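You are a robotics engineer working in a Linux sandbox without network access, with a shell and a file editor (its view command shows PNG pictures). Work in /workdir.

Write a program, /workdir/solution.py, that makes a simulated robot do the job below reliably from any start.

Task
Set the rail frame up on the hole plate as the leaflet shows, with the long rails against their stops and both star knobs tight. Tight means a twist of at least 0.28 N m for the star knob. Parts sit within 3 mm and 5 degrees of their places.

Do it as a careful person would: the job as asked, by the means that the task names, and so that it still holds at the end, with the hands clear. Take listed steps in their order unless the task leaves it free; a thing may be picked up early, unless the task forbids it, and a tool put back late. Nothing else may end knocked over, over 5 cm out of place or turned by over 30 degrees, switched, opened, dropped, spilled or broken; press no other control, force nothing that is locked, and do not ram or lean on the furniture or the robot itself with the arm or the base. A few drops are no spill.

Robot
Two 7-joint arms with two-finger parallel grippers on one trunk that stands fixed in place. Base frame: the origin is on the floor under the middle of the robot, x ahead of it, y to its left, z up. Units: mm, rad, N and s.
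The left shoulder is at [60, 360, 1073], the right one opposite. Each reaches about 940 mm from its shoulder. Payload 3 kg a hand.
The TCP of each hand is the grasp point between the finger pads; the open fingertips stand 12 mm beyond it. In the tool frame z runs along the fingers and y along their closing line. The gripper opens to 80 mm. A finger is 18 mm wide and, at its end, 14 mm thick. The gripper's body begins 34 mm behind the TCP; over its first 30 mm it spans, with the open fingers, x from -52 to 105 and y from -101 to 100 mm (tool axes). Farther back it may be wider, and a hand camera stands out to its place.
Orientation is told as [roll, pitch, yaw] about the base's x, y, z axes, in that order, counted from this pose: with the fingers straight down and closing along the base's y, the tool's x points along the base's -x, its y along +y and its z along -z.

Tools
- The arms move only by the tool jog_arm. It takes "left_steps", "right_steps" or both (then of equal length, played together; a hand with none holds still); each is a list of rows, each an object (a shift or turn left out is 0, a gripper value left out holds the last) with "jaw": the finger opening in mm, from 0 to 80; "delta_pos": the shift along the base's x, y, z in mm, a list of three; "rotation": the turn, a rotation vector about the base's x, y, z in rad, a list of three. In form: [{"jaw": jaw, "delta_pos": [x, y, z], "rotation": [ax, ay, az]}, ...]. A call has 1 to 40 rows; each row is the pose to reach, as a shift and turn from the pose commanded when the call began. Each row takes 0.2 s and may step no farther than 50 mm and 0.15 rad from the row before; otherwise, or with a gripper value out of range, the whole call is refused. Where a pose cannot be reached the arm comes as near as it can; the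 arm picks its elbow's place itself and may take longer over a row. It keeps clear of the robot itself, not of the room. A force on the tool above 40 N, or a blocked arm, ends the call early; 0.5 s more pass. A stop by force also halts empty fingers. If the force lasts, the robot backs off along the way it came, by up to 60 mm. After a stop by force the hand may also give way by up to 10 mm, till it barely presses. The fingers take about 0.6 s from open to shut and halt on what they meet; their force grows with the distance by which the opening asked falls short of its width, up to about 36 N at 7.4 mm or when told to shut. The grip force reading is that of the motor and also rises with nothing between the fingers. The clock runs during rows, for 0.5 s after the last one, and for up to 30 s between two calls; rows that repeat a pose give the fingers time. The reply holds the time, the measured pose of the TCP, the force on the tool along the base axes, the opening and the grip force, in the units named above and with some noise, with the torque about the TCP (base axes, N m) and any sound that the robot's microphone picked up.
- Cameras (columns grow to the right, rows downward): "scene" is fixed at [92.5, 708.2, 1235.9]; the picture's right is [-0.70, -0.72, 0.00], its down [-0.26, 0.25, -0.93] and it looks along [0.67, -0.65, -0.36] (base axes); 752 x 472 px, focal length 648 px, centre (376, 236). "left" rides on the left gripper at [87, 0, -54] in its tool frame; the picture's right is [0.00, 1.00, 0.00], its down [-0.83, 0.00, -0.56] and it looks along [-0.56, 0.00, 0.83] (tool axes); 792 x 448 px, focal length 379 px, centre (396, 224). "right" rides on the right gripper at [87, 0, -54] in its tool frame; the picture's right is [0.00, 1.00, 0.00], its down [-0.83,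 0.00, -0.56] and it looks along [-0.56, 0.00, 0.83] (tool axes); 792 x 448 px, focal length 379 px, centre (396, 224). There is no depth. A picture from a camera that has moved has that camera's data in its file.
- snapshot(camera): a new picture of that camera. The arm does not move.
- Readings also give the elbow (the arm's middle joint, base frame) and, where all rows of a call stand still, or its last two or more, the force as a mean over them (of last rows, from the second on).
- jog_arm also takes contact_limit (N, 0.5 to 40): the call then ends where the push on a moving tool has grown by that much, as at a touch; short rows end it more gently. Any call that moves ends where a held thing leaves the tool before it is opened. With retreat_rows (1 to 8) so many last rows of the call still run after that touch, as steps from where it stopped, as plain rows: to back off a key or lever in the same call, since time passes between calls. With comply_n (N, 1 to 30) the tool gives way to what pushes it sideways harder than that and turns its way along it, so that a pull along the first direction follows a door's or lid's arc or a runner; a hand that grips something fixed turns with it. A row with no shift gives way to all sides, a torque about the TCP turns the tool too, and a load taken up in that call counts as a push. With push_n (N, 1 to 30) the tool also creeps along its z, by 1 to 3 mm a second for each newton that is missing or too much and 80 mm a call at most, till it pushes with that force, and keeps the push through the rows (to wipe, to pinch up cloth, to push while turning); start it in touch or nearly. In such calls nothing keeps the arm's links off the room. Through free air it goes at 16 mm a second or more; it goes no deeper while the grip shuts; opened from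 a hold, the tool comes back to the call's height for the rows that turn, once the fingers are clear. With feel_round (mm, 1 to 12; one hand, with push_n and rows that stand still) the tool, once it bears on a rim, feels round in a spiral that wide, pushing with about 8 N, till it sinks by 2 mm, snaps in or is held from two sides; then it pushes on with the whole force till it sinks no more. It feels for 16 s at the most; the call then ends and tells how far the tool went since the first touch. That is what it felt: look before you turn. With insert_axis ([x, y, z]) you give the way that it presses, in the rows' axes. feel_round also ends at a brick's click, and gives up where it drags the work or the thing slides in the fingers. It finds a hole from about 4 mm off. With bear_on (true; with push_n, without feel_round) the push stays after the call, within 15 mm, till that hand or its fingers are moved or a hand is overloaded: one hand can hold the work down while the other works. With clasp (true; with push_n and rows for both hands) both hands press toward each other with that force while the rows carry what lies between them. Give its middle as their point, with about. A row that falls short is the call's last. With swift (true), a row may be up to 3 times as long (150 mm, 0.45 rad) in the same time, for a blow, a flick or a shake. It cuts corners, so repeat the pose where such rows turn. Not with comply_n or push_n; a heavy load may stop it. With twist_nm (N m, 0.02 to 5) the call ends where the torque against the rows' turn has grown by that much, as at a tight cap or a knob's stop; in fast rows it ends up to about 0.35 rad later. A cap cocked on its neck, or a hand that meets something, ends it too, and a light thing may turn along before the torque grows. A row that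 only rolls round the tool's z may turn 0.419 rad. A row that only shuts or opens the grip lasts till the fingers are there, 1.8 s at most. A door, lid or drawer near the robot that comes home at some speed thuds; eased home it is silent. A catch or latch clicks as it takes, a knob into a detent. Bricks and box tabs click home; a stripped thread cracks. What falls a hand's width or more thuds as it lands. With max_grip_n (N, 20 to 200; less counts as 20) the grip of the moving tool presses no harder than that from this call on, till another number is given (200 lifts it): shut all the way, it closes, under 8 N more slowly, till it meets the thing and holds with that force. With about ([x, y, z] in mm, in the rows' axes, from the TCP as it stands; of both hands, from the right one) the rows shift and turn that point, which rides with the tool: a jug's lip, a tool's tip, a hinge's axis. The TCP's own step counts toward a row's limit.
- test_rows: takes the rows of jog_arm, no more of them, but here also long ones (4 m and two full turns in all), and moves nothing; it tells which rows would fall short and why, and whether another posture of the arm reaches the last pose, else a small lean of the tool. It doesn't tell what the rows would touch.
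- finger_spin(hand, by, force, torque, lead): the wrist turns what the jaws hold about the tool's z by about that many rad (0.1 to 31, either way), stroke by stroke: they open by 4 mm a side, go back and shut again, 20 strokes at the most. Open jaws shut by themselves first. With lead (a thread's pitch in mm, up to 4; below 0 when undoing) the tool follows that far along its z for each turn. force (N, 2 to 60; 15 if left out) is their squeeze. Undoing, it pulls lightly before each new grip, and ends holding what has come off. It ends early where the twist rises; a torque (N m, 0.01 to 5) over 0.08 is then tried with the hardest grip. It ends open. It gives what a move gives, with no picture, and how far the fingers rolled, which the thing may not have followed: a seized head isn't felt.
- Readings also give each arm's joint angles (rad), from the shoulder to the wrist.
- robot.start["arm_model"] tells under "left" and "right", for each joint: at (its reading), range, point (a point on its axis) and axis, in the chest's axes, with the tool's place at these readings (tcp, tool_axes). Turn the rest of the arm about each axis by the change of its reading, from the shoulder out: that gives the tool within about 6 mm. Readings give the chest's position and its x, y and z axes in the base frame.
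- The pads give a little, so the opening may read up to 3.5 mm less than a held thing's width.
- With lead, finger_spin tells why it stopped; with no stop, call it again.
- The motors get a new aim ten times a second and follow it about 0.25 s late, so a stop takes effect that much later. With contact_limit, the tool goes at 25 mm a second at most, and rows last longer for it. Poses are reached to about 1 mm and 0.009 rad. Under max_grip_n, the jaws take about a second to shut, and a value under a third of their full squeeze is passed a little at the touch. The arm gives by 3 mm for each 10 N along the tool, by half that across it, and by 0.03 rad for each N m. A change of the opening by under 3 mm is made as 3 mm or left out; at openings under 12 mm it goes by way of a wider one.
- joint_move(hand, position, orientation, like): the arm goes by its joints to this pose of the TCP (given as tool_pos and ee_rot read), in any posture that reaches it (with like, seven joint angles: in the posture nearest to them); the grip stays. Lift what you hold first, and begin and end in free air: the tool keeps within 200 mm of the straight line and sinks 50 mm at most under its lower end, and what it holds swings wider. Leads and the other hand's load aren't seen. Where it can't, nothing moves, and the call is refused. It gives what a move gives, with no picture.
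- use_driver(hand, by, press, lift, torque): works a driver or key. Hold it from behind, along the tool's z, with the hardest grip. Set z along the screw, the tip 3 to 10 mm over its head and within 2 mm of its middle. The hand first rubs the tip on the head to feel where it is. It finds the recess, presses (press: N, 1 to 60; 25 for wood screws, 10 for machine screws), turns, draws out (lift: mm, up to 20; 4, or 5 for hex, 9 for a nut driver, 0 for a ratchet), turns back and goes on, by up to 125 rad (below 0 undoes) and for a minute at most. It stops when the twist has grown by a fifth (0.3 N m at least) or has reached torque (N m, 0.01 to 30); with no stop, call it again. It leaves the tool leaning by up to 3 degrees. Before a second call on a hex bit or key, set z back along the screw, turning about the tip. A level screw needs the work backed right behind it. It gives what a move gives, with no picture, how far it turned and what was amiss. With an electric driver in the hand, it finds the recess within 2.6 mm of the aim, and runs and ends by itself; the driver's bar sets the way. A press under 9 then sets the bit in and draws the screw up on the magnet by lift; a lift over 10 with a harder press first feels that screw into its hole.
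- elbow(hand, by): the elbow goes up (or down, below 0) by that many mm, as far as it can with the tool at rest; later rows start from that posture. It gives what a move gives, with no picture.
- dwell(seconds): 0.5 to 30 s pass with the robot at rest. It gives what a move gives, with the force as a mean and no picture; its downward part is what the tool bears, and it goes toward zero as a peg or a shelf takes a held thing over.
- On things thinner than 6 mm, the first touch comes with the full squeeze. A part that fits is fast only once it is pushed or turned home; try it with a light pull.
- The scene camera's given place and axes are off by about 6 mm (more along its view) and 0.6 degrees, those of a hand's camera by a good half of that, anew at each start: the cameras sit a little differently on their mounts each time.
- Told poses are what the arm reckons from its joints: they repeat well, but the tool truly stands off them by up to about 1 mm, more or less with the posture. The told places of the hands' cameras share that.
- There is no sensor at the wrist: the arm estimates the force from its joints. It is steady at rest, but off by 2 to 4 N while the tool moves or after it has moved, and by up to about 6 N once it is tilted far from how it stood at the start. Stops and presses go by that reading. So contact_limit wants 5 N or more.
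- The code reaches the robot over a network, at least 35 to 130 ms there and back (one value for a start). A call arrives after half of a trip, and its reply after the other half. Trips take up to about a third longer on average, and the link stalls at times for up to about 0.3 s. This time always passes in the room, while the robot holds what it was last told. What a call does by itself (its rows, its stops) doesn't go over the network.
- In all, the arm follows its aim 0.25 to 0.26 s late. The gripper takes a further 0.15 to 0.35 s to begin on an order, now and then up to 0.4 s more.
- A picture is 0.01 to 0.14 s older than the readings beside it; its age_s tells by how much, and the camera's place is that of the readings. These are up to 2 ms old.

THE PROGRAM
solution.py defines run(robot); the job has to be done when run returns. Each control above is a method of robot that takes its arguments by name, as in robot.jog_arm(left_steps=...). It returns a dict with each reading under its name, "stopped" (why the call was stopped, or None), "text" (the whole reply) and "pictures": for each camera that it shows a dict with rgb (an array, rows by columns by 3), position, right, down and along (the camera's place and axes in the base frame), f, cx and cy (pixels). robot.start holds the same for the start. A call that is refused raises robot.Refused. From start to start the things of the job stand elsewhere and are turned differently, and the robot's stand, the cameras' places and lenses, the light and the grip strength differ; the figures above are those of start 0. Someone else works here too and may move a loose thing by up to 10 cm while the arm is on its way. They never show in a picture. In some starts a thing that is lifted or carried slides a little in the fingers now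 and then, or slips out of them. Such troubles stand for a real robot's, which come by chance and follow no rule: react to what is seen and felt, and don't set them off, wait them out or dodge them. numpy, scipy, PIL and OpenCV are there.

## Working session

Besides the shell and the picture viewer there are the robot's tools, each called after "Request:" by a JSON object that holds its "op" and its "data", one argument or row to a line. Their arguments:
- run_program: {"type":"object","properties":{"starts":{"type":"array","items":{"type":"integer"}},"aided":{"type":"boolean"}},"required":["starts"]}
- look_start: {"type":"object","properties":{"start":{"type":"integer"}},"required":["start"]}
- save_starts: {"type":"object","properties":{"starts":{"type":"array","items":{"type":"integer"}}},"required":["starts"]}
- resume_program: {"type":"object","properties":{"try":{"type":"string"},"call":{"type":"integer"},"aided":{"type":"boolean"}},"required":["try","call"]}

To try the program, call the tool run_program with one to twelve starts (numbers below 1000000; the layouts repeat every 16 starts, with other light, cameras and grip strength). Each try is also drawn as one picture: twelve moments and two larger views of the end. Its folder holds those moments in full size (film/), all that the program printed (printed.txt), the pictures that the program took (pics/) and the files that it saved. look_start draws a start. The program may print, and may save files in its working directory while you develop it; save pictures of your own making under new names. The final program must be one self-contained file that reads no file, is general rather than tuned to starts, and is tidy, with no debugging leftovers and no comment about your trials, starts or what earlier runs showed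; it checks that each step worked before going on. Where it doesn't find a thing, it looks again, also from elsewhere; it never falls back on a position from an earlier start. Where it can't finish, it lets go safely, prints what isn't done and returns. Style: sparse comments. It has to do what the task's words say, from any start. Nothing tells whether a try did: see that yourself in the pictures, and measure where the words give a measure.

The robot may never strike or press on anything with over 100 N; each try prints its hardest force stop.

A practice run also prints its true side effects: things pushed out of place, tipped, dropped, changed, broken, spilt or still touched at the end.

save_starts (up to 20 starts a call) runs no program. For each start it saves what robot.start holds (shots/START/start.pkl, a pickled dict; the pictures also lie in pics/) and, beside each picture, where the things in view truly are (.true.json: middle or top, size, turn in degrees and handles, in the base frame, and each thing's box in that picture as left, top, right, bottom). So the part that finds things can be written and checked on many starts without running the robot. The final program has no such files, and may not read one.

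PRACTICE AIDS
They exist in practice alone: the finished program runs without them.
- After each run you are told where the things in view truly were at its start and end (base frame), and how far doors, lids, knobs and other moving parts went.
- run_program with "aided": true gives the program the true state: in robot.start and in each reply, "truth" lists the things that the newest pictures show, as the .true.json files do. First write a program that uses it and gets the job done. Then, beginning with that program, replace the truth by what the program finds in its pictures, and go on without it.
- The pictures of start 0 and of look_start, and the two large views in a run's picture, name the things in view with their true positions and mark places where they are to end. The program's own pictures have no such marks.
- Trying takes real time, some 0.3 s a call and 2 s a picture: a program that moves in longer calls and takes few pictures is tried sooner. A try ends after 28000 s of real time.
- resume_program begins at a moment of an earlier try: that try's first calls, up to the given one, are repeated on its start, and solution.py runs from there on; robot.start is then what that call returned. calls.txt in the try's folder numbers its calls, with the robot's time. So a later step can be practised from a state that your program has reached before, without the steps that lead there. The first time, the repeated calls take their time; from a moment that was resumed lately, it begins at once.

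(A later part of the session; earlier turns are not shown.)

```bash
cd /workdir && ls && ls src runs && cat build.sh && cat src/a_head.py src/c_picture.py
```

```text
base.py
build.sh
e1.py
e2.py
geo.py
montage.py
pics
runs
sheet.py
shots
solution.py
src
start0
t_cal.py
t_plate.py
tmp
runs:
002_start1
003_start3
004_start3
006_start3
007_start3
008_start100
008_start101
008_start102
008_start104
008_start107
008_start109
008_start111
008_start114

src:
a_head.py
c_picture.py
d_plate.py
f_hand.py
x_survey.py
#!/bin/bash
cd /workdir/src; cat "$@" > ../solution.py
"""Sets the rail frame up on the hole plate, in the order of the leaflet.

Both hand cameras are calibrated on the plate's hole grid. Every part is found by fitting its
outline to a picture, is measured again in the fingers, and is checked after it is let go.
Poses are 4 x 4 matrices in the base frame (mm); a part's origin is the middle of its underside.
"""
import cv2
import numpy as np
from scipy.optimize import least_squares
from scipy.spatial.transform import Rotation

UP = np.array([0.0, 0.0, 1.0])
FINGERS_DOWN = np.diag([-1.0, 1.0, -1.0])


class Trouble(Exception):
    """A step did not work out."""


# ---------------------------------------------------------------- poses

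def turn(x=0.0, y=0.0, z=0.0):
    return Rotation.from_rotvec([x, y, z]).as_matrix()


def rotvec(R):
    return Rotation.from_matrix(R).as_rotvec()


def pose(p=(0, 0, 0), R=np.eye(3)):
    T = np.eye(4)
    T[:3, :3], T[:3, 3] = R, p
    return T


def inverse(T):
    return pose(-T[:3, :3].T @ T[:3, 3], T[:3, :3].T)


def apply(T, points):
    return np.asarray(points, float) @ T[:3, :3].T + T[:3, 3]


def shifted(T, shift):
    return pose(T[:3, 3] + shift, T[:3, :3])


def heading(T):
    return np.arctan2(T[1, 0], T[0, 0])


def apart(A, B):
    return np.linalg.norm(A[:2, 3] - B[:2, 3])


def wrap(angle, period=2 * np.pi):
    return (angle + period / 2) % period - period / 2


def unit(v):
    return v / (np.linalg.norm(v, axis=-1, keepdims=True) + 1e-12)


def aim(yaw, tilt):
    """Tool axes: `yaw` is where the camera stands from the fingers, `tilt` raises that side."""
    return turn(z=yaw) @ turn(y=-tilt) @ turn(z=np.pi) @ FINGERS_DOWN


# ---------------------------------------------------------------- pictures

CAMERA_ON_TOOL = pose([86.5, 0, -52.8], turn(y=-0.5972) @ turn(z=np.pi / 2))


def finger_boxes(jaw):
    """The two fingers as boxes (low corner, high corner) in the tool frame."""
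    half = jaw / 2
    boxes = [([-10, half, -13], [10, half + 14.5, 12]), ([-10.5, half + 2, -36], [10.5, half + 27, -14])]
    return boxes + [([lo[0], -hi[1], lo[2]], [hi[0], -lo[1], hi[2]]) for lo, hi in boxes]


def sample(image, uv):
    flat = np.asarray(uv, np.float32).reshape(-1, 2)
    padded = np.pad(flat, ((0, -len(flat) % 1024 or 1024), (0, 0))).reshape(-1, 1024, 2)
    values = cv2.remap(image, padded, None, cv2.INTER_LINEAR, borderMode=cv2.BORDER_REPLICATE)
    tail = image.shape[2:]
    return values.reshape(-1, *tail)[:len(flat)].reshape(*np.shape(uv)[:-1], *tail)


def edge_tensor(tone):
    gx, gy = (cv2.Sobel(tone, cv2.CV_32F, *order, scale=0.125) for order in ((1, 0), (0, 1)))
    return np.dstack([(gx * gx).sum(2), (gx * gy).sum(2), (gy * gy).sum(2)])


def edge_strength(tensor, nx, ny):
    """Colour step across the normal (nx, ny), less half of that along the edge."""
    xx, xy, yy = np.moveaxis(tensor, -1, 0)
    across = np.maximum(nx * nx * xx + 2 * nx * ny * xy + ny * ny * yy, 0)
    return np.maximum(np.sqrt(across) - 0.5 * np.sqrt(np.maximum(xx + yy - across, 0)), 0)


class Picture:
    def __init__(self, raw, jaw, mount=np.zeros(6), shift=np.zeros(3)):
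        self.raw, self.jaw = raw, jaw
        self.f, self.centre = raw['f'], np.array([raw['cx'], raw['cy']])
        self.size = np.array(raw['rgb'].shape[1::-1])
        axes = np.stack([raw['right'], raw['down'], raw['along']], 1)
        self.told = pose(raw['position'], Rotation.from_matrix(axes).as_matrix())
        self.rgb = cv2.GaussianBlur(raw['rgb'].astype(np.float32), (0, 0), 0.8)
        r, g, b = np.moveaxis(np.log(self.rgb + 20), -1, 0)
        chroma = cv2.GaussianBlur(np.dstack([r - g, b - g]), (0, 0), 0.7)
        self.tone = np.dstack([(r + g + b) / 3, 1.5 * chroma])
        self.tensor = edge_tensor(self.tone)
        self.correct(mount, shift)

    def correct(self, mount, shift=np.zeros(3)):
        told = shifted(self.told, -shift)
        self.camera = told @ pose(mount[:3], turn(*mount[3:]))
        self.tool = told @ inverse(CAMERA_ON_TOOL)
        self.eye = self.camera[:3, 3]

    def project(self, points):
        q = (points - self.eye) @ self.camera[:3, :3]
        return self.centre + self.f * q[..., :2] / np.maximum(q[..., 2:], 1.0)

    def on_level(self, uv, z):
        rays = np.c_[(uv - self.centre) / self.f, np.ones(len(uv))] @ self.camera[:3, :3].T
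        return self.eye + rays * (z - self.eye[2]) / rays[:, 2:]

    def shows(self, points, border=4):
        """Which points lie in the picture and not behind a finger."""
        uv = self.project(points)
        seen = ((uv > border) & (uv < self.size - 1 - border)).all(-1)
        to_tool = inverse(self.tool)
        eye = apply(to_tool, self.eye)
        step = 1 / (apply(to_tool, points) - eye + 1e-9)
        for lo, hi in finger_boxes(self.jaw):
            a, b = (np.array(lo) - 0.8 - eye) * step, (np.array(hi) + 0.8 - eye) * step
            enter, leave = np.minimum(a, b).max(-1), np.maximum(a, b).min(-1)
            seen &= (enter > leave) | (enter > 1)
        return seen
```

```bash
cd /workdir && cat src/d_plate.py src/f_hand.py src/x_survey.py && cat runs/008_start100/printed.txt && cat geo.py sheet.py
```

```text
# ---------------------------------------------------------------- the plate

PITCH = 50.0
HOLES = np.array([[x, y, 0] for x in range(-100, 101, 50) for y in range(-175, 176, 50)
                  if (x, abs(y)) != (0, 75)], float)


def dark_spots(picture):
    grey = picture.rgb.mean(2)
    ground = cv2.medianBlur(grey.astype(np.uint8), 61).astype(np.float32)
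    spots = []
    mask = (grey + 3 < 0.68 * (ground + 3)).astype(np.uint8)
    for contour in cv2.findContours(mask, cv2.RETR_EXTERNAL, cv2.CHAIN_APPROX_NONE)[0]:
        area = cv2.contourArea(contour)
        if 20 < area < 2000 and len(contour) > 5:
            middle, (a, b), _ = cv2.fitEllipse(contour)
            if min(a, b) > 0.45 * max(a, b) and area > 0.88 * np.pi * a * b / 4:
                spots.append(middle)
    return np.array(spots).reshape(-1, 2)


def find_plate(picture):
    """The plate's pose from its hole grid alone; the pitch gives the height."""
    spots = dark_spots(picture)
    if len(spots) < 25:
        return None
    q = picture.on_level(spots, picture.eye[2] - 1)[:, :2] - picture.eye[:2]
    steps = q[:, None] - q
    length = np.linalg.norm(steps, axis=2) + 9 * np.eye(len(q))
    steps = steps[np.abs(length / np.median(length.min(1)) - 1.02) < 0.1]
    yaw = np.angle(np.exp(4j * np.arctan2(steps[:, 1], steps[:, 0])).sum()) / 4
    depth = PITCH / np.linalg.norm(steps, axis=1).mean()
    R = turn(z=yaw)
    q = depth * q @ R[:2, :2]
    middles = (q[:, None] - HOLES[:, :2]).reshape(-1, 2)
    votes = (np.linalg.norm(middles[:, None] - middles, axis=2) < 9).sum(1)
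    off = np.linalg.norm(middles - middles[votes.argmax()], axis=1)
    if votes.max() < 28 or votes[off > 25].max() > votes.max() - 3:
        return None
    return pose(picture.eye + R @ np.r_[middles[off < 9].mean(0), -depth], R)


def measure_holes(picture, plate, search):
    """The holes that show as dark discs: their places on the plate and in the picture."""
    angles = np.linspace(0, 2 * np.pi, 40, endpoint=False)
    ring = np.stack([np.cos(angles), np.sin(angles), 0 * angles], 1)
    design = np.c_[ring[:, :2], np.ones(len(ring))]
    grey = picture.rgb.mean(2)
    found = []
    for hole in HOLES:
        middle, radius = apply(plate, hole), 8.0
        if not picture.shows(middle + 10 * ring).all():
            continue
        for span in (search, 1.5, 1.5):
            radii = radius + np.linspace(-span, span, 61)
            profile = sample(grey, picture.project(middle + ring[:, None] * radii[:, None]))
            rise = np.gradient(cv2.GaussianBlur(profile, (21, 1), 9 / span), axis=1)
            reach, weight = radii[rise.argmax(1)], np.ones(len(ring))
            for _ in range(6):
                x = np.linalg.lstsq(design * weight[:, None], reach * weight, rcond=None)[0]
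                miss = design @ x - reach
                weight = 1 / np.sqrt(1 + (miss / 0.2) ** 2)
            middle, radius = middle + [x[0], x[1], 0], x[2]
        if np.mean(np.abs(miss) < 0.35) > 0.7 and 7.3 < radius < 8.7:
            found.append(np.r_[hole, picture.project(middle)])
    found = np.array(found).reshape(-1, 5)
    return found[:, :3], found[:, 3:]


def snap_to_spots(picture, plate):
    """The plate, shifted by less than half a pitch so that its holes meet the dark spots."""
    spots = picture.on_level(dark_spots(picture), plate[2, 3])
    shifts = (spots[:, None] - apply(plate, HOLES)).reshape(-1, 3)
    shifts = shifts[np.linalg.norm(shifts, axis=1) < 0.4 * PITCH]
    return shifted(plate, np.median(shifts, axis=0)) if len(shifts) > 4 else plate


def calibrate(pictures, plate):
    """The camera's error on its mount, the plate's pose and the median miss in pixels."""
    def plate_at(x):
        return pose(x[6:9], turn(z=x[9]))

    def misses(x):
        rows = []
        for picture, (holes, uv) in zip(pictures, sightings):
            picture.correct(x[:6])
            rows.append((picture.project(apply(plate_at(x), holes)) - uv).ravel())
        return np.concatenate(rows + [x[:6] / [30, 30, 30, 0.05, 0.05, 0.05]])

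    x = np.r_[np.zeros(6), plate[:3, 3], heading(plate)]
    sightings = [measure_holes(p, snap_to_spots(p, plate), 4.5) for p in pictures]
    for _ in range(2):
        x = least_squares(misses, x, loss='soft_l1', f_scale=0.4, x_scale='jac').x
        miss = np.median(np.abs(misses(x)))
        sightings = [measure_holes(p, plate_at(x), 2.0) for p in pictures]
    if sum(len(holes) > 7 for holes, _ in sightings) < 4:
        miss = np.inf
    return x[:6], plate_at(x), miss


# ---------------------------------------------------------------- the hands

class Hand:
    def __init__(self, robot, name):
        self.robot, self.name = robot, name
        self.side = 1 if name == 'left' else -1
        self.shoulder = np.array([60.0, 360.0 * self.side, 1073.0])
        self.mount = np.zeros(6)
        self.shift = np.zeros(3)
        self.bias = np.zeros(3)
        self.reply = robot.start
        self.held = None

    def read(self, key):
        return self.reply[f'{self.name}_{key}']

    @property
    def tool(self):
        R = Rotation.from_euler('xyz', self.read('ee_rot')).as_matrix() @ FINGERS_DOWN
        return pose(np.array(self.read('tool_pos')) - self.shift - self.bias, R)

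    def look(self):
        raw = self.robot.snapshot(camera=self.name)['pictures'][self.name]
        picture = Picture(raw, self.read('opening'), self.mount, self.shift)
        self.bias = self.bias + 0.4 * (self.tool[:3, 3] - picture.tool[:3, 3])
        return picture

    def wrist(self, T):
        """How far the wrist is from the shoulder at a pose, and about how far the last joint is turned."""
        z = T[:3, 2]
        out = T[:3, 3] - 207 * z - self.shoulder
        radial = out - (out @ z) * z
        stretch = np.hypot(np.linalg.norm(radial) - 88, out @ z)
        roll = self.side * np.arctan2(radial @ T[:3, 1], -radial @ T[:3, 0])
        return stretch, 0.785 + wrap(roll - 0.785)

    def unwound(self, T):
        """A pose as place, yaw and lean, the yaw counted the way that the last joint allows."""
        z = T[:3, 2]
        swing = np.cross(-UP, z)
        swing = unit(swing) * np.arctan2(np.linalg.norm(swing), -z[2])
        yaw = heading(turn(*-swing) @ T[:3, :3] @ FINGERS_DOWN)
        out = T[:3, 3] - self.shoulder
        about = np.arctan2(out[1], out[0]) - self.side * self.wrist(T)[1]
        yaw = about + wrap(yaw - about)
        return np.r_[T[:3, 3], yaw, (turn(z=-yaw) @ swing)[:2]]

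    def play(self, rows, **options):
        self.reply = self.robot.jog_arm(**{f'{self.name}_steps': rows}, **options)
        return self.reply['stopped']

    def move(self, *poses, step=40.0, jaw=None, **options):
        """Goes through the poses in straight lines; returns why it stopped short, if it did."""
        start = self.tool
        stations = [self.unwound(T) for T in (start, *poses)]
        rows = []
        for a, b in zip(stations, stations[1:]):
            angle = abs(b[3] - a[3]) + np.linalg.norm(b[4:] - a[4:])
            count = int(max(np.linalg.norm(b[:3] - a[:3]) / step, angle / 0.125)) + 1
            shares = np.arange(1, count + 1) / count
            if count > 2:
                shares = np.r_[0.5, np.arange(1.5, count), count] / count
            for share in shares:
                x = a + share * (b - a)
                rows.append(pose(x[:3], turn(z=x[3]) @ turn(x[4], x[5]) @ FINGERS_DOWN))
        rows.append(rows[-1])
        while rows:
            batch, rows = rows[:40], rows[40:]
            steps = [{'delta_pos': (T[:3, 3] - start[:3, 3]).tolist(),
                      'rotation': rotvec(T[:3, :3] @ start[:3, :3].T).tolist(),
                      **({} if jaw is None else {'jaw': float(jaw)})} for T in batch]
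            stopped = self.play(steps, **options)
            if stopped:
                return stopped
            start = batch[-1]
        return None

    def set_jaw(self, jaw):
        self.play([{'jaw': float(jaw)}] * 2)
        return self.read('opening')


def run(robot):
    L,R=Hand(robot,'left'),Hand(robot,'right')
    def park(h,yaw): h.move(pose([470,h.side*470,1030],aim(yaw,0)))
    park(L,np.pi)
    R.move(pose([560,-110,1060],aim(np.pi,0)))
    plate=find_plate(R.look())
    print(plate[:3,3],heading(plate))
    for h in (R,L):
        s=h.side;pics=[]
        for x,z,yaw,tilt in ((-90,190,np.pi,0),(-60,135,np.pi-s*0.7,-0.15),(-60,150,s*1.6,0),(-20,160,s*0.6,0.15),(0,160,-s*0.2,0.45),(10,105,-s*0.2,0.35)):
            h.move(pose(plate[:3,3]+[x,s*110,z],aim(yaw,tilt)));pics.append(h.look())
            print(h.name,h.read('joint angles'),np.round(h.wrist(h.tool),2),h.bias.round(2))
        h.mount,pl,miss=calibrate(pics,plate)
        print('CAL',h.name,h.mount.round(5).tolist(),pl[:3,3].round(2).tolist(),round(heading(pl),5),miss)
        for x,y in ((20,330),(-150,300)):
            h.move(pose(plate[:3,3]+[x,s*y,190],aim(0,0.5)));h.look()
        park(h,0)
    print(robot.test_rows(left_steps=[{'delta_pos':[500,-400,-200]}]))
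[776.76788705 -21.62933959 766.38952212] -0.004282591438634223
right [0.316, 0.473, 0.038, 1.712, -0.021, 0.958, 0.361] [ 5.859e+02 -3.500e-01] [-0.19  0.44 -0.32]
right [0.169, 0.579, 0.178, 1.745, -0.066, 0.681, -0.339] [5.7878e+02 3.8000e-01] [-0.18  0.52 -0.45]
right [0.082, 0.641, 0.307, 1.581, -0.22, 0.958, -1.084] [610.79   1.21] [-0.25  0.73 -0.44]
right [0.033, 0.717, 0.401, 1.468, -0.476, 0.956, -1.937] [629.03   2.19] [-0.28  0.67 -0.51]
right [-0.133, 0.696, 0.496, 1.676, -0.724, 0.469, -2.562] [583.97   3.01] [-0.16  0.73 -0.41]
right [-0.11, 0.84, 0.492, 1.555, -0.696, 0.545, -2.618] [608.69   3.03] [-0.09  0.56 -0.53]
CAL right [-0.79654, 0.80349, 2.42738, -0.0065, 0.00312, -0.00137] [780.2, -20.93, 767.95] -0.00062 0.11232541706610277
left [0.316, 0.527, 0.11, 1.628, -0.065, 0.991, 0.445] [ 6.0244e+02 -4.1000e-01] [-0.23 -0.09  0.24]
left [0.18, 0.63, 0.237, 1.67, -0.136, 0.714, -0.234] [5.9405e+02 3.2000e-01] [-0.25 -0.09  0.42]
left [0.103, 0.693, 0.367, 1.506, -0.283, 0.993, -0.995] [623.85   1.15] [-0.26 -0.05  0.57]
left [0.072, 0.787, 0.452, 1.365, -0.529, 1.025, -1.874] [645.58   2.13] [-0.36 -0.04  0.56]
left [-0.087, 0.747, 0.534, 1.595, -0.784, 0.538, -2.485] [599.57   2.95] [-0.32  0.07  0.57]
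left [-0.056, 0.888, 0.522, 1.475, -0.757, 0.604, -2.539] [623.49   2.96] [-0.29  0.03  0.56]
CAL left [2.78776, -2.12202, 2.09276, -0.00165, -0.00363, 0.00237] [779.11, -21.4, 765.96] -0.00475 0.12720024862696988
{'stopped': None, 'text': 'left hand would fall short: row 1 (row 1: the arm is stretched; short by 168.0 mm and 0.0 rad; no clear posture reaches the last pose from here)', 'left hand would fall short': 'row 1 (row 1: the arm is stretched; short by 168.0 mm and 0.0 rad; no clear posture reaches the last pose from here)', 'truth': [{'name': 'stop pin', 'centre': [780.0, 313.0, 775.0], 'size': [25.0, 25.0, 58.0], 'yaw': -112.0, 'tilt': 0, 'foot_top_z': [746.0, 804.0]}, {'name': 'stop pin', 'centre': [761.0, 267.0, 775.0], 'size': [25.0, 25.0, 58.0], 'yaw': -112.0, 'tilt': 0, 'foot_top_z': [746.0, 804.0]}, {'name': 'stop pin', 'centre': [826.0, 294.0, 775.0], 'size': [25.0, 25.0, 58.0], 'yaw': -112.0, 'tilt': 0, 'foot_top_z': [746.0, 804.0]}, {'name': 'stop pin', 'centre': [808.0, 248.0, 775.0], 'size': [25.0, 25.0, 58.0], 'yaw': -112.0, 'tilt': 0, 'foot_top_z': [746.0, 804.0]}, {'name': 'stop pin', 'centre': [873.0, 275.0, 775.0], 'size': [25.0, 25.0, 58.0], 'yaw': -112.0, 'tilt': 0, 'foot_top_z': [746.0, 804.0]}, {'name': 'stop pin', 'centre': [854.0, 229.0, 775.0], 'size': [25.0, 25.0, 58.0], 'yaw': -112.0, 'tilt': 0, 'foot_top_z': [746.0, 804.0]}, {'name': 'earth post', 'centre': [900.0, 210.0, 778.0], 'size': [26.0, 26.0, 64.0], 'yaw': -112.0, 'tilt': 0, 'foot_top_z': [746.0, 810.0]}, {'name': 'long frame rail', 'centre': [591.0, 196.0, 755.0], 'size': [324.0, 40.0, 30.0], 'yaw': -83.0, 'tilt': 0, 'foot_top_z': [740.0, 770.0]}, {'name': 'short frame rail', 'centre': [700.0, -248.0, 755.0], 'size': [93.0, 40.0, 30.0], 'yaw': 0.0, 'tilt': 0, 'foot_top_z': [740.0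, 770.0]}, {'name': 'clamp bar', 'centre': [834.0, -421.0, 756.0], 'size': [160.0, 25.0, 12.0], 'yaw': -26.0, 'tilt': 0, 'foot_top_z': [750.0, 762.0]}, {'name': 'thrust washer', 'centre': [713.0, -361.0, 754.0], 'size': [30.0, 30.0, 8.0], 'yaw': -116.0, 'tilt': 0, 'foot_top_z': [750.0, 758.0]}, {'name': 'long frame rail', 'centre': [611.0, -183.0, 755.0], 'size': [324.0, 40.0, 30.0], 'yaw': -90.0, 'tilt': 0, 'foot_top_z': [740.0, 770.0]}, {'name': 'short frame rail', 'centre': [843.0, -259.0, 755.0], 'size': [93.0, 40.0, 30.0], 'yaw': 23.0, 'tilt': 0, 'foot_top_z': [740.0, 770.0]}, {'name': 'clamp bar', 'centre': [810.0, -470.0, 756.0], 'size': [160.0, 25.0, 12.0], 'yaw': -26.0, 'tilt': 0, 'foot_top_z': [750.0, 762.0]}, {'name': 'thrust washer', 'centre': [689.0, -410.0, 754.0], 'size': [30.0, 30.0, 8.0], 'yaw': -116.0, 'tilt': 0, 'foot_top_z': [750.0, 758.0]}, {'name': 'star knob', 'centre': [681.0, 343.0, 757.0], 'size': [42.0, 41.0, 35.0], 'yaw': -112.0, 'tilt': 0, 'foot_top_z': [740.0, 775.0]}], 'pictures': {}}
import numpy as np, json, pickle
from PIL import Image
def load(path):
    c=json.load(open(path.replace('.png','.json')))
    for k in ('position','right','down','along'): c[k]=np.array(c[k],float)
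    c['rgb']=np.array(Image.open(path).convert('RGB'))
    return c
def ray(c,u,v):
    d=c['along']+c['right']*(u-c['cx'])/c['f']+c['down']*(v-c['cy'])/c['f']
    return d/np.linalg.norm(d)
def onz(c,u,v,z):
    d=ray(c,u,v); return c['position']+d*(z-c['position'][2])/d[2]
def proj(c,p):
    q=np.asarray(p,float)-c['position']
    w=q@c['along']
    return np.stack([c['cx']+c['f']*(q@c['right'])/w, c['cy']+c['f']*(q@c['down'])/w],-1)
def tri(obs):
    A=np.zeros((3,3));b=np.zeros(3)
    for c,u,v in obs:
        d=ray(c,u,v);M=np.eye(3)-np.outer(d,d);A+=M;b+=M@c['position']
    return np.linalg.solve(A,b)
from scipy.spatial.transform import Rotation as Rot
import cv2
def corr(c,x):
    x=np.array(x,float)
    B=np.stack([c['right'],c['down'],c['along']],1);B2=B@Rot.from_rotvec(x[3:6]/1000).as_matrix()
    return dict(c,position=c['position']+B@x[:3],right=B2[:,0],down=B2[:,1],along=B2[:,2])
def plane(c,o,ex,ey,w,h,res=0.1,grid=5,gam=0.7):
    a=np.arange(-w,w,res);b=np.arange(h,-h,-res);A,B=np.meshgrid(a,b)
    uv=proj(c,np.array(o)+A[...,None]*np.array(ex)+B[...,None]*np.array(ey)).astype(np.float32)
    im=cv2.remap((255*(c['rgb']/255)**gam).astype(np.uint8),uv[...,0],uv[...,1],cv2.INTER_CUBIC)
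    for k in np.arange(-100,100,grid):
        for l in np.arange(-100,100,grid):
            x=int(round((k+w)/res));y=int(round((h-l)/res))
            cv2.drawMarker(im,(x,y),(255,0,0) if k==0 or l==0 else (255,255,0),cv2.MARKER_CROSS,7)
    return im
import sys,glob
from PIL import Image,ImageDraw
out=sys.argv[1];cols=int(sys.argv[2]);sc=float(sys.argv[3]);fs=sys.argv[4:]
w,h=int(792*sc),int(448*sc)
M=Image.new('RGB',(w*cols,h*((len(fs)+cols-1)//cols)))
for i,f in enumerate(fs):
    im=Image.open(f).convert('RGB').resize((w,h),Image.LANCZOS);ImageDraw.Draw(im).text((3,3),f.split('/')[-1],fill=(255,255,0))
    M.paste(im,((i%cols)*w,(i//cols)*h))
M.save(out)
```

```bash
cd /workdir && grep -h CAL runs/008*/printed.txt; ls runs/008_start100 runs/008_start100/pics | head -60; python sheet.py tmp/s.png 3 0.66 $(ls runs/008_start100/pics/*.png | tail -17)
```

```text
CAL right [-0.79654, 0.80349, 2.42738, -0.0065, 0.00312, -0.00137] [780.2, -20.93, 767.95] -0.00062 0.11232541706610277
CAL left [2.78776, -2.12202, 2.09276, -0.00165, -0.00363, 0.00237] [779.11, -21.4, 765.96] -0.00475 0.12720024862696988
CAL right [1.34258, 2.24554, -5.8317, -0.00054, -0.00519, 0.00158] [778.65, -19.62, 768.24] 0.00078 0.16509656955918217
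CAL left [4.64982, -4.65625, -1.89964, 0.00461, -0.0002, 0.00273] [779.82, -20.65, 767.11] 0.00203 0.14975324188418426
CAL right [-0.18761, 0.35713, -1.69704, 0.00122, 0.00065, 0.00265] [780.26, -19.92, 767.46] -0.00219 0.07962711315214221
CAL left [1.72812, 2.48143, -0.61523, 0.00344, 0.00615, -8e-05] [779.21, -19.77, 766.26] -0.00085 0.09334192700562483
CAL right [1.30086, 1.90864, -0.19097, 2e-05, -0.00069, 0.00161] [779.88, -19.52, 767.85] 0.00151 0.06562582738109768
CAL left [1.28848, 0.8222, -1.70445, 0.00349, 0.00315, 0.0031] [780.33, -19.68, 767.49] 0.00106 0.12102090822898504
CAL right [3.45092, 1.19825, 0.19027, 0.0015, 4e-05, -0.00865] [780.4, -19.22, 767.59] -0.00213 0.12937013718226353
CAL left [-0.65575, -0.17764, -1.77474, -0.0012, 0.00153, -0.00042] [779.06, -18.99, 766.19] -0.00396 0.20928421808446984
CAL right [0.14862, 3.02994, 0.23045, -0.00266, 0.00027, -0.00698] [779.42, -19.67, 766.87] 0.00123 0.10683640031660957
CAL left [-1.28874, -0.90693, 2.32198, -0.00117, -0.00273, 0.00581] [779.78, -20.73, 766.95] -0.00113 0.09997740333423621
CAL right [3.90664, -3.25795, 4.62202, 0.00229, 0.00465, 0.00091] [779.28, -20.56, 766.84] 0.00046 0.14240060958138656
CAL left [2.71209, 1.20204, 1.42024, -0.0062, -0.00676, -0.00193] [780.08, -20.31, 766.7] 0.00047 0.09083513058870976
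CAL right [-4.21449, 1.3794, 2.51322, -0.00115, 0.00398, -0.00153] [780.53, -21.06, 767.23] -0.00168 0.1358967538207736
CAL left [-0.96389, -3.72075, 3.32704, -0.00027, 0.00211, -0.00618] [780.08, -20.33, 766.39] 0.00047 0.19622687414886286
runs/008_start100:
calls.txt
film
film.png
pics
printed.txt
solution.py

runs/008_start100/pics:
000_left.json
000_left.png
000_right.json
000_right.png
000_scene.json
000_scene.png
003_right.json
003_right.png
006_right.json
006_right.png
008_right.json
008_right.png
011_right.json
011_right.png
013_right.json
013_right.png
016_right.json
016_right.png
018_right.json
018_right.png
020_right.json
020_right.png
023_right.json
023_right.png
027_left.json
027_left.png
029_left.json
029_left.png
032_left.json
032_left.png
034_left.json
034_left.png
037_left.json
037_left.png
039_left.json
039_left.png
041_left.json
041_left.png
044_left.json
044_left.png
```

View /workdir/tmp/s.png

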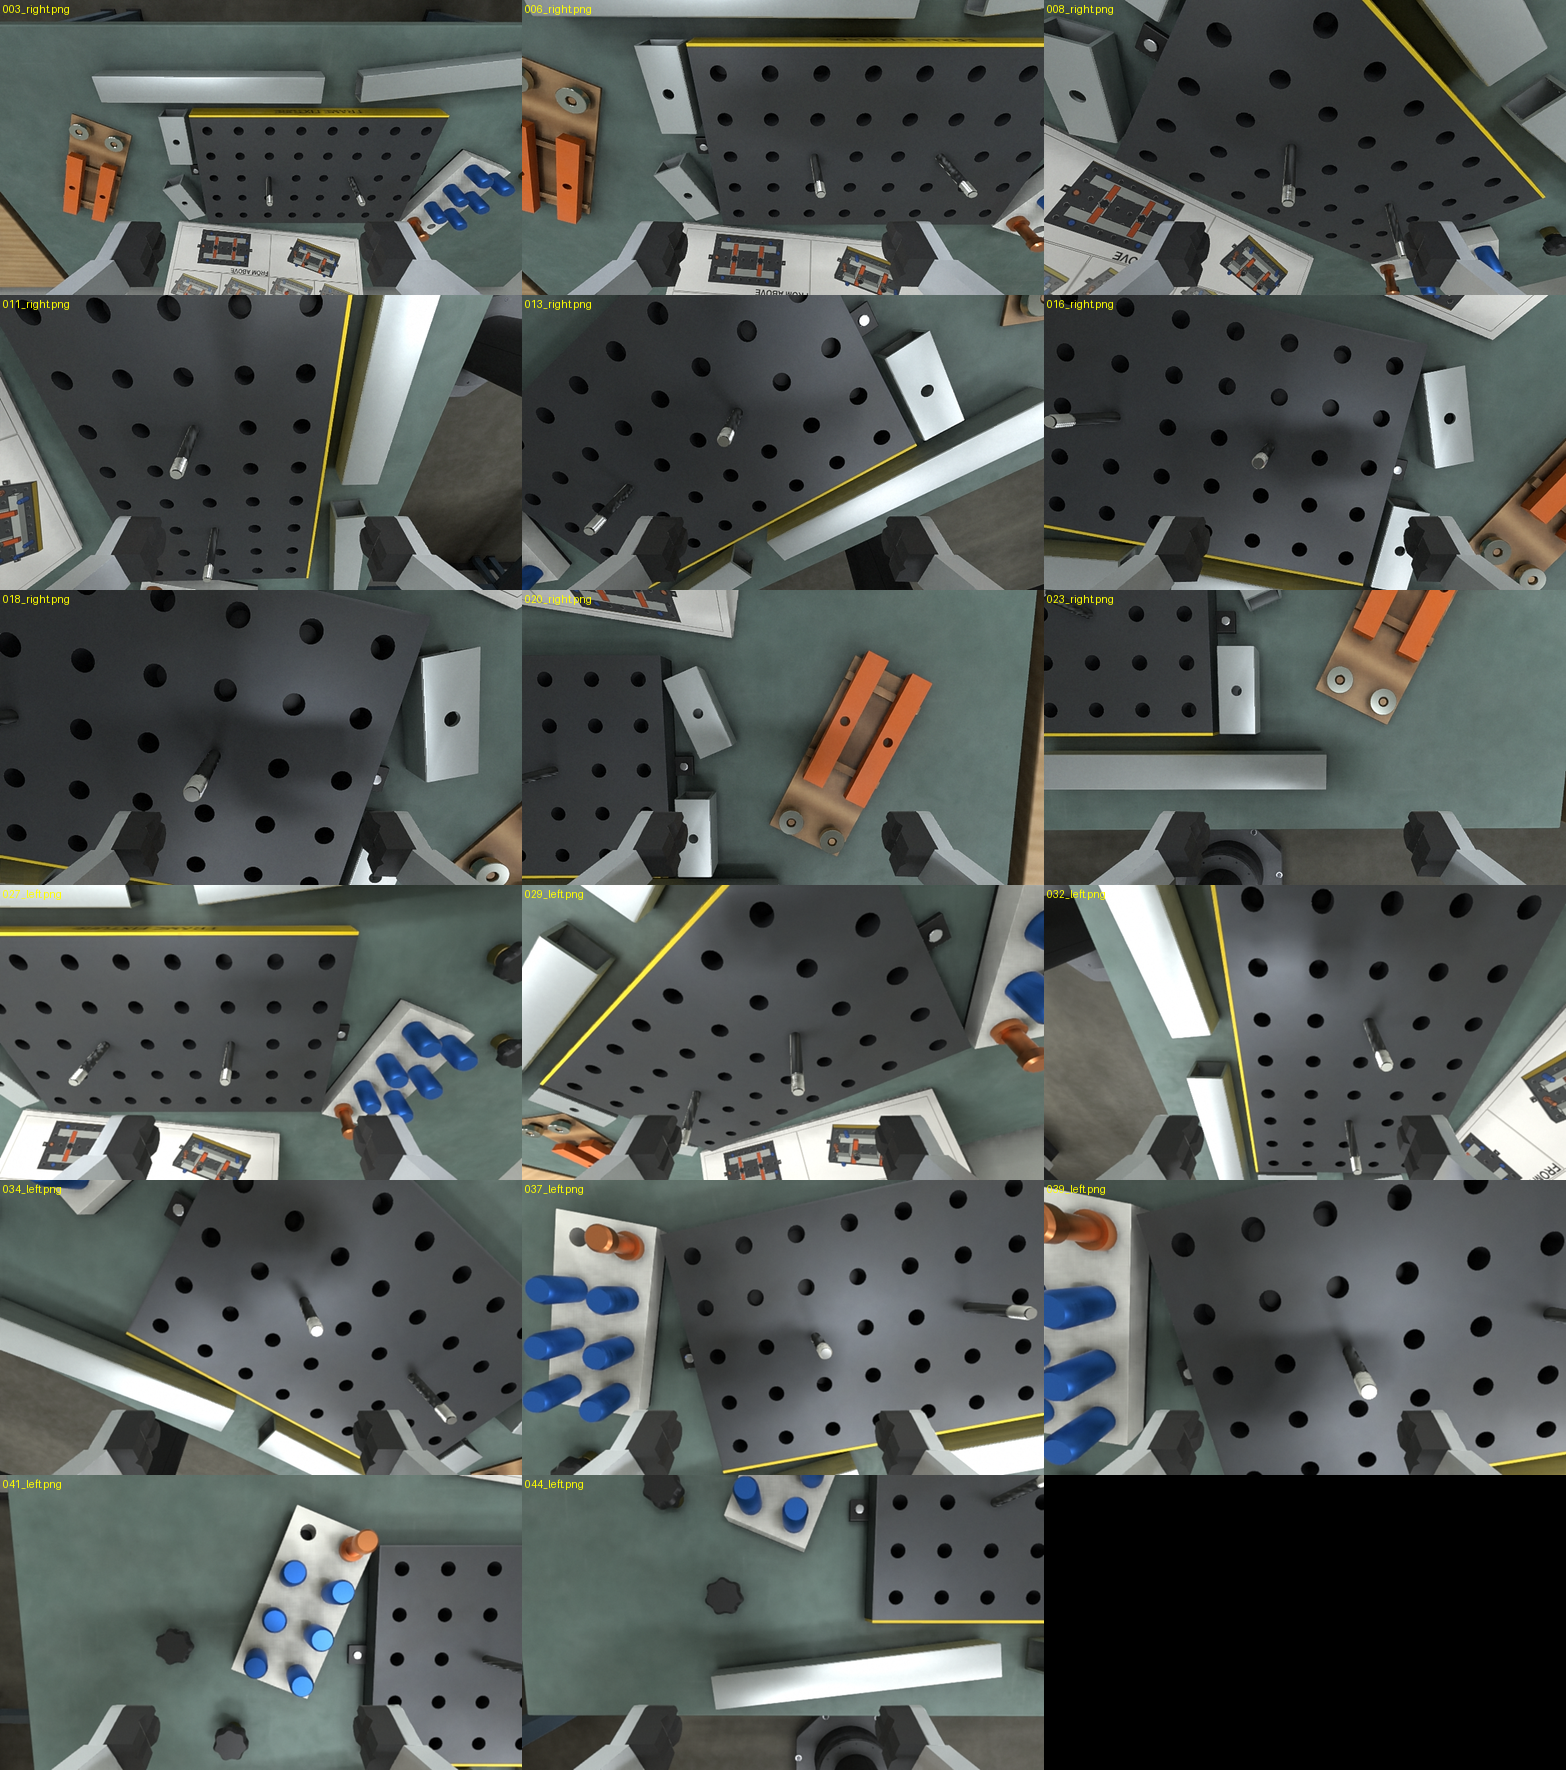

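```bash
cd /workdir && fs=""; for s in 101 102 104 107 109 111 114; do r=$(ls runs/008_start$s/pics/*right.png | tail -2); l=$(ls runs/008_start$s/pics/*left.png | tail -2); fs="$fs $l $r"; done; python sheet.py tmp/s.png 4 0.55 $fs; cat runs/008_start100/calls.txt | head -50
```

```text
1 2.4 s jog_arm
2 3.6 s jog_arm
3 3.6 s snapshot
4 5.7 s jog_arm
5 5.8 s snapshot
6 8.2 s jog_arm
7 8.3 s snapshot
8 10.9 s jog_arm
9 11.0 s snapshot
10 14.1 s jog_arm
11 14.2 s snapshot
12 17.0 s jog_arm
13 17.1 s snapshot
14 18.3 s jog_arm
15 18.4 s snapshot
16 21.2 s jog_arm
17 21.3 s snapshot
18 23.3 s jog_arm
19 23.4 s snapshot
20 25.7 s jog_arm
21 29.1 s jog_arm
22 29.2 s snapshot
23 31.6 s jog_arm
24 31.7 s snapshot
25 34.5 s jog_arm
26 34.6 s snapshot
27 37.6 s jog_arm
28 37.7 s snapshot
29 40.6 s jog_arm
30 40.6 s snapshot
31 41.9 s jog_arm
32 42.0 s snapshot
33 45.0 s jog_arm
34 45.0 s snapshot
35 47.1 s jog_arm
36 47.2 s snapshot
37 49.6 s jog_arm
38 49.7 s test_rows
```

View /workdir/tmp/s.png

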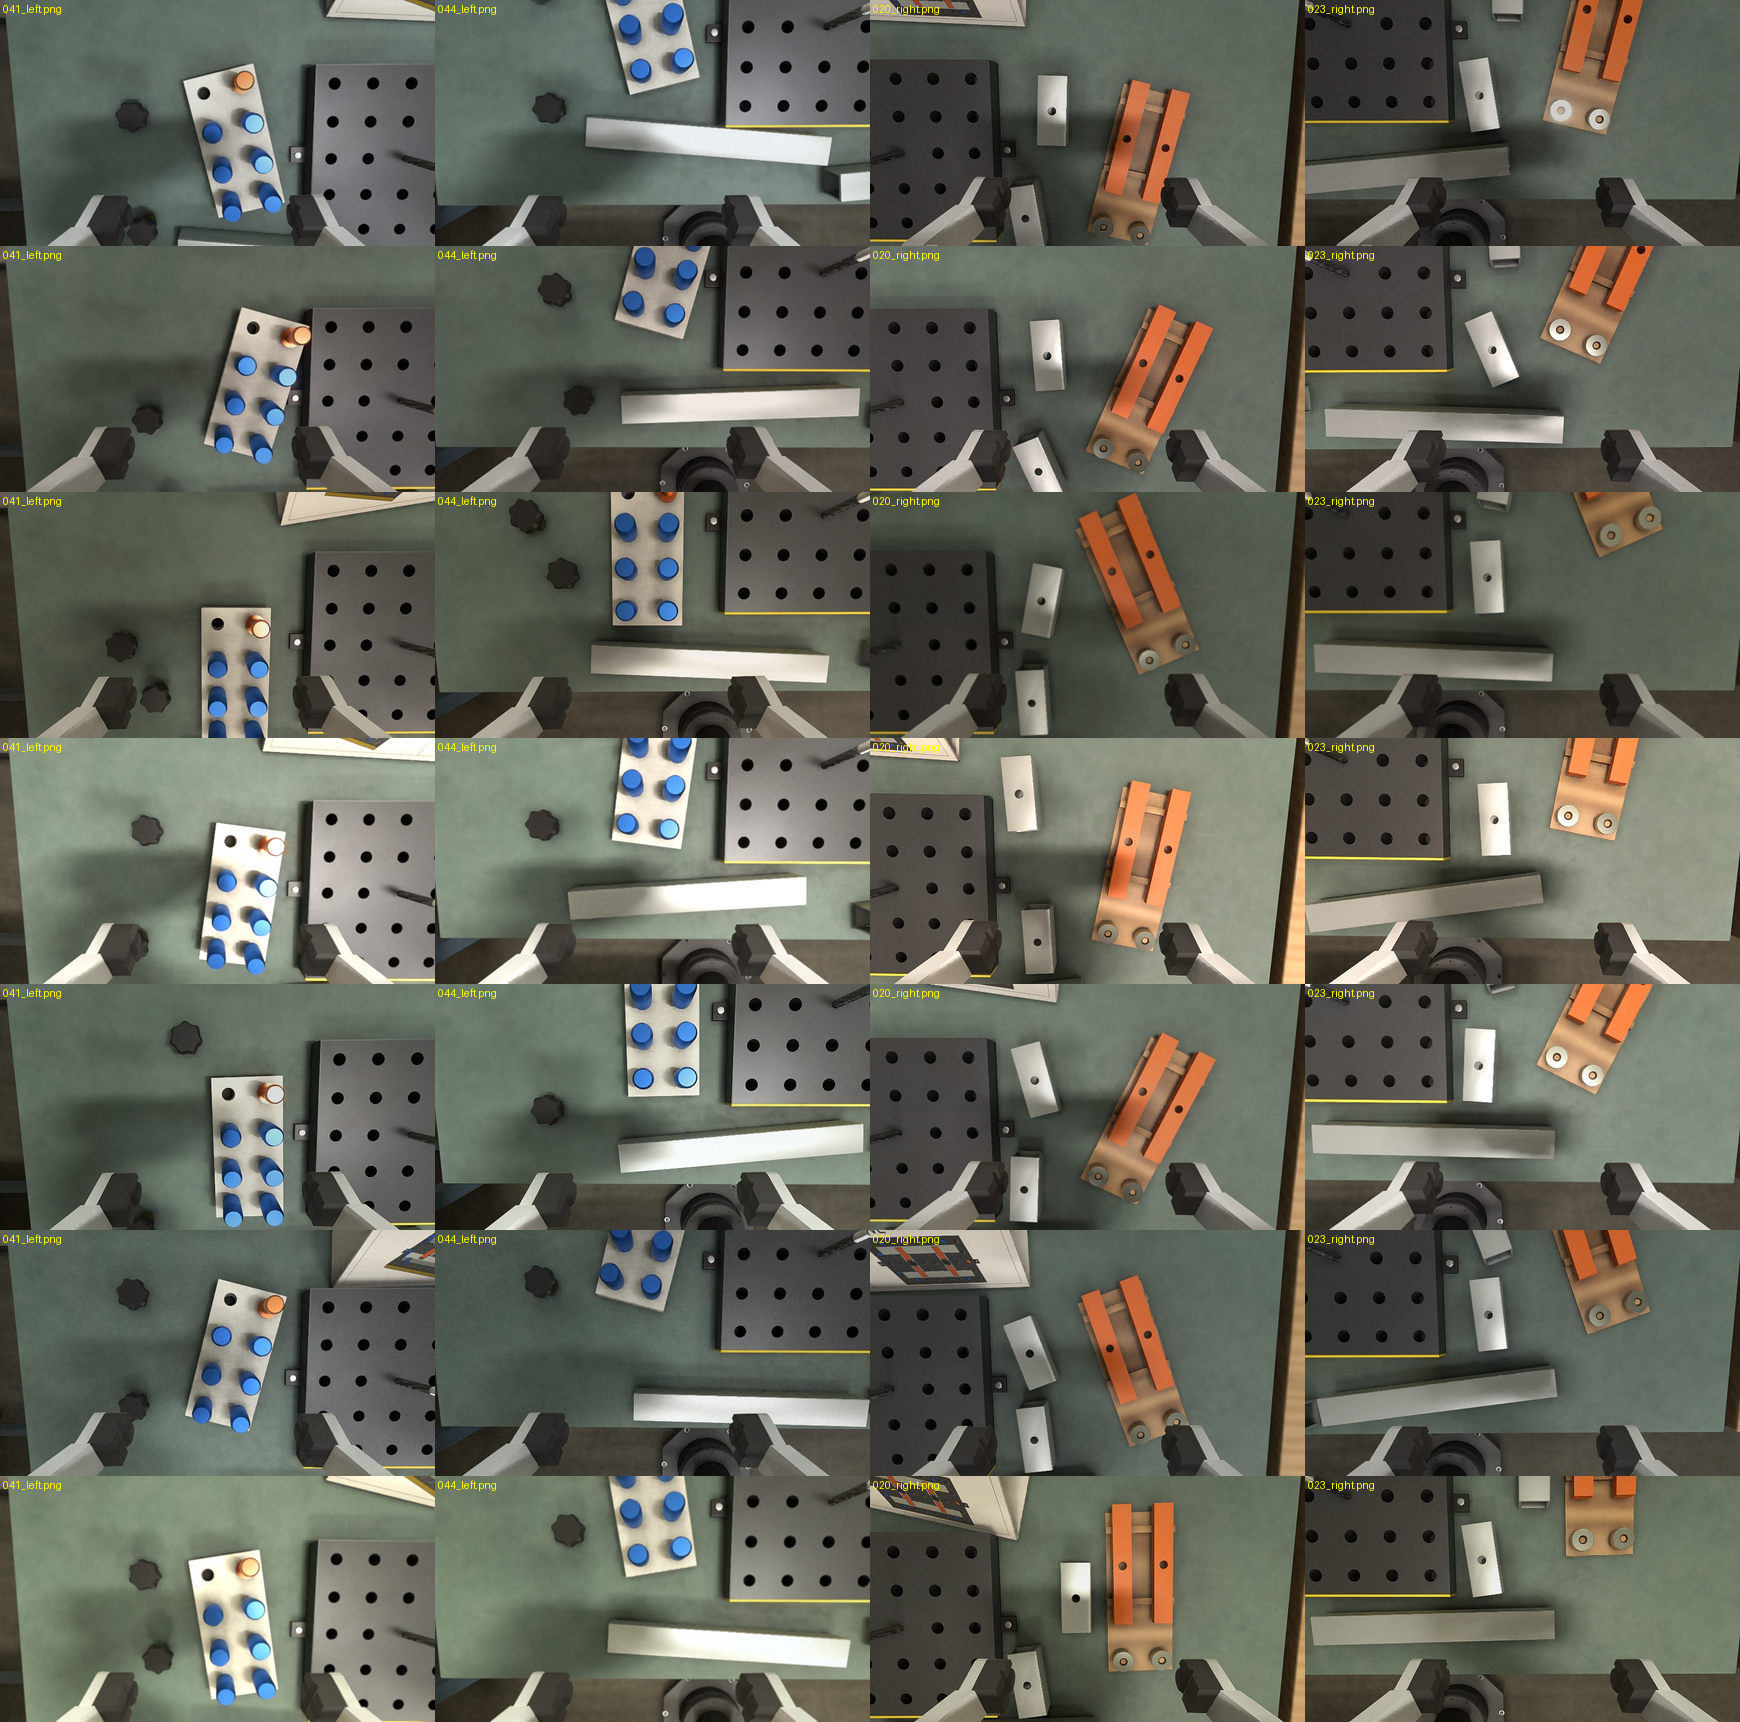

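```bash
cd /workdir && ls runs/007_start3/pics/*.png | xargs -n1 basename | tr '\n' ' '; cd runs/007_start3/pics; python /workdir/sheet.py /workdir/tmp/s.png 4 0.55 $(ls *.png | grep -v '^000')
```

```text
000_left.png 000_right.png 000_scene.png 005_left.png 007_left.png 009_left.png 012_left.png 017_left.png 020_right.png 025_right.png 026_scene.png 038_left.png 041_left.png 043_left.png 045_left.png 050_left.png 053_right.png 058_right.png 059_scene.png 073_left.png 075_left.png 078_left.png 080_left.png 085_left.png 088_right.png 093_right.png 094_scene.png 109_right.png 111_right.png 113_right.png 116_right.png 120_right.png 124_left.png 128_left.png 129_scene.png 140_right.png 143_right.png 145_right.png 147_right.png 152_right.png 155_left.png 160_left.png 161_scene.png 172_right.png 174_right.png 177_right.png 179_right.png 183_right.png 186_left.png 191_left.png 192_scene.png 
```

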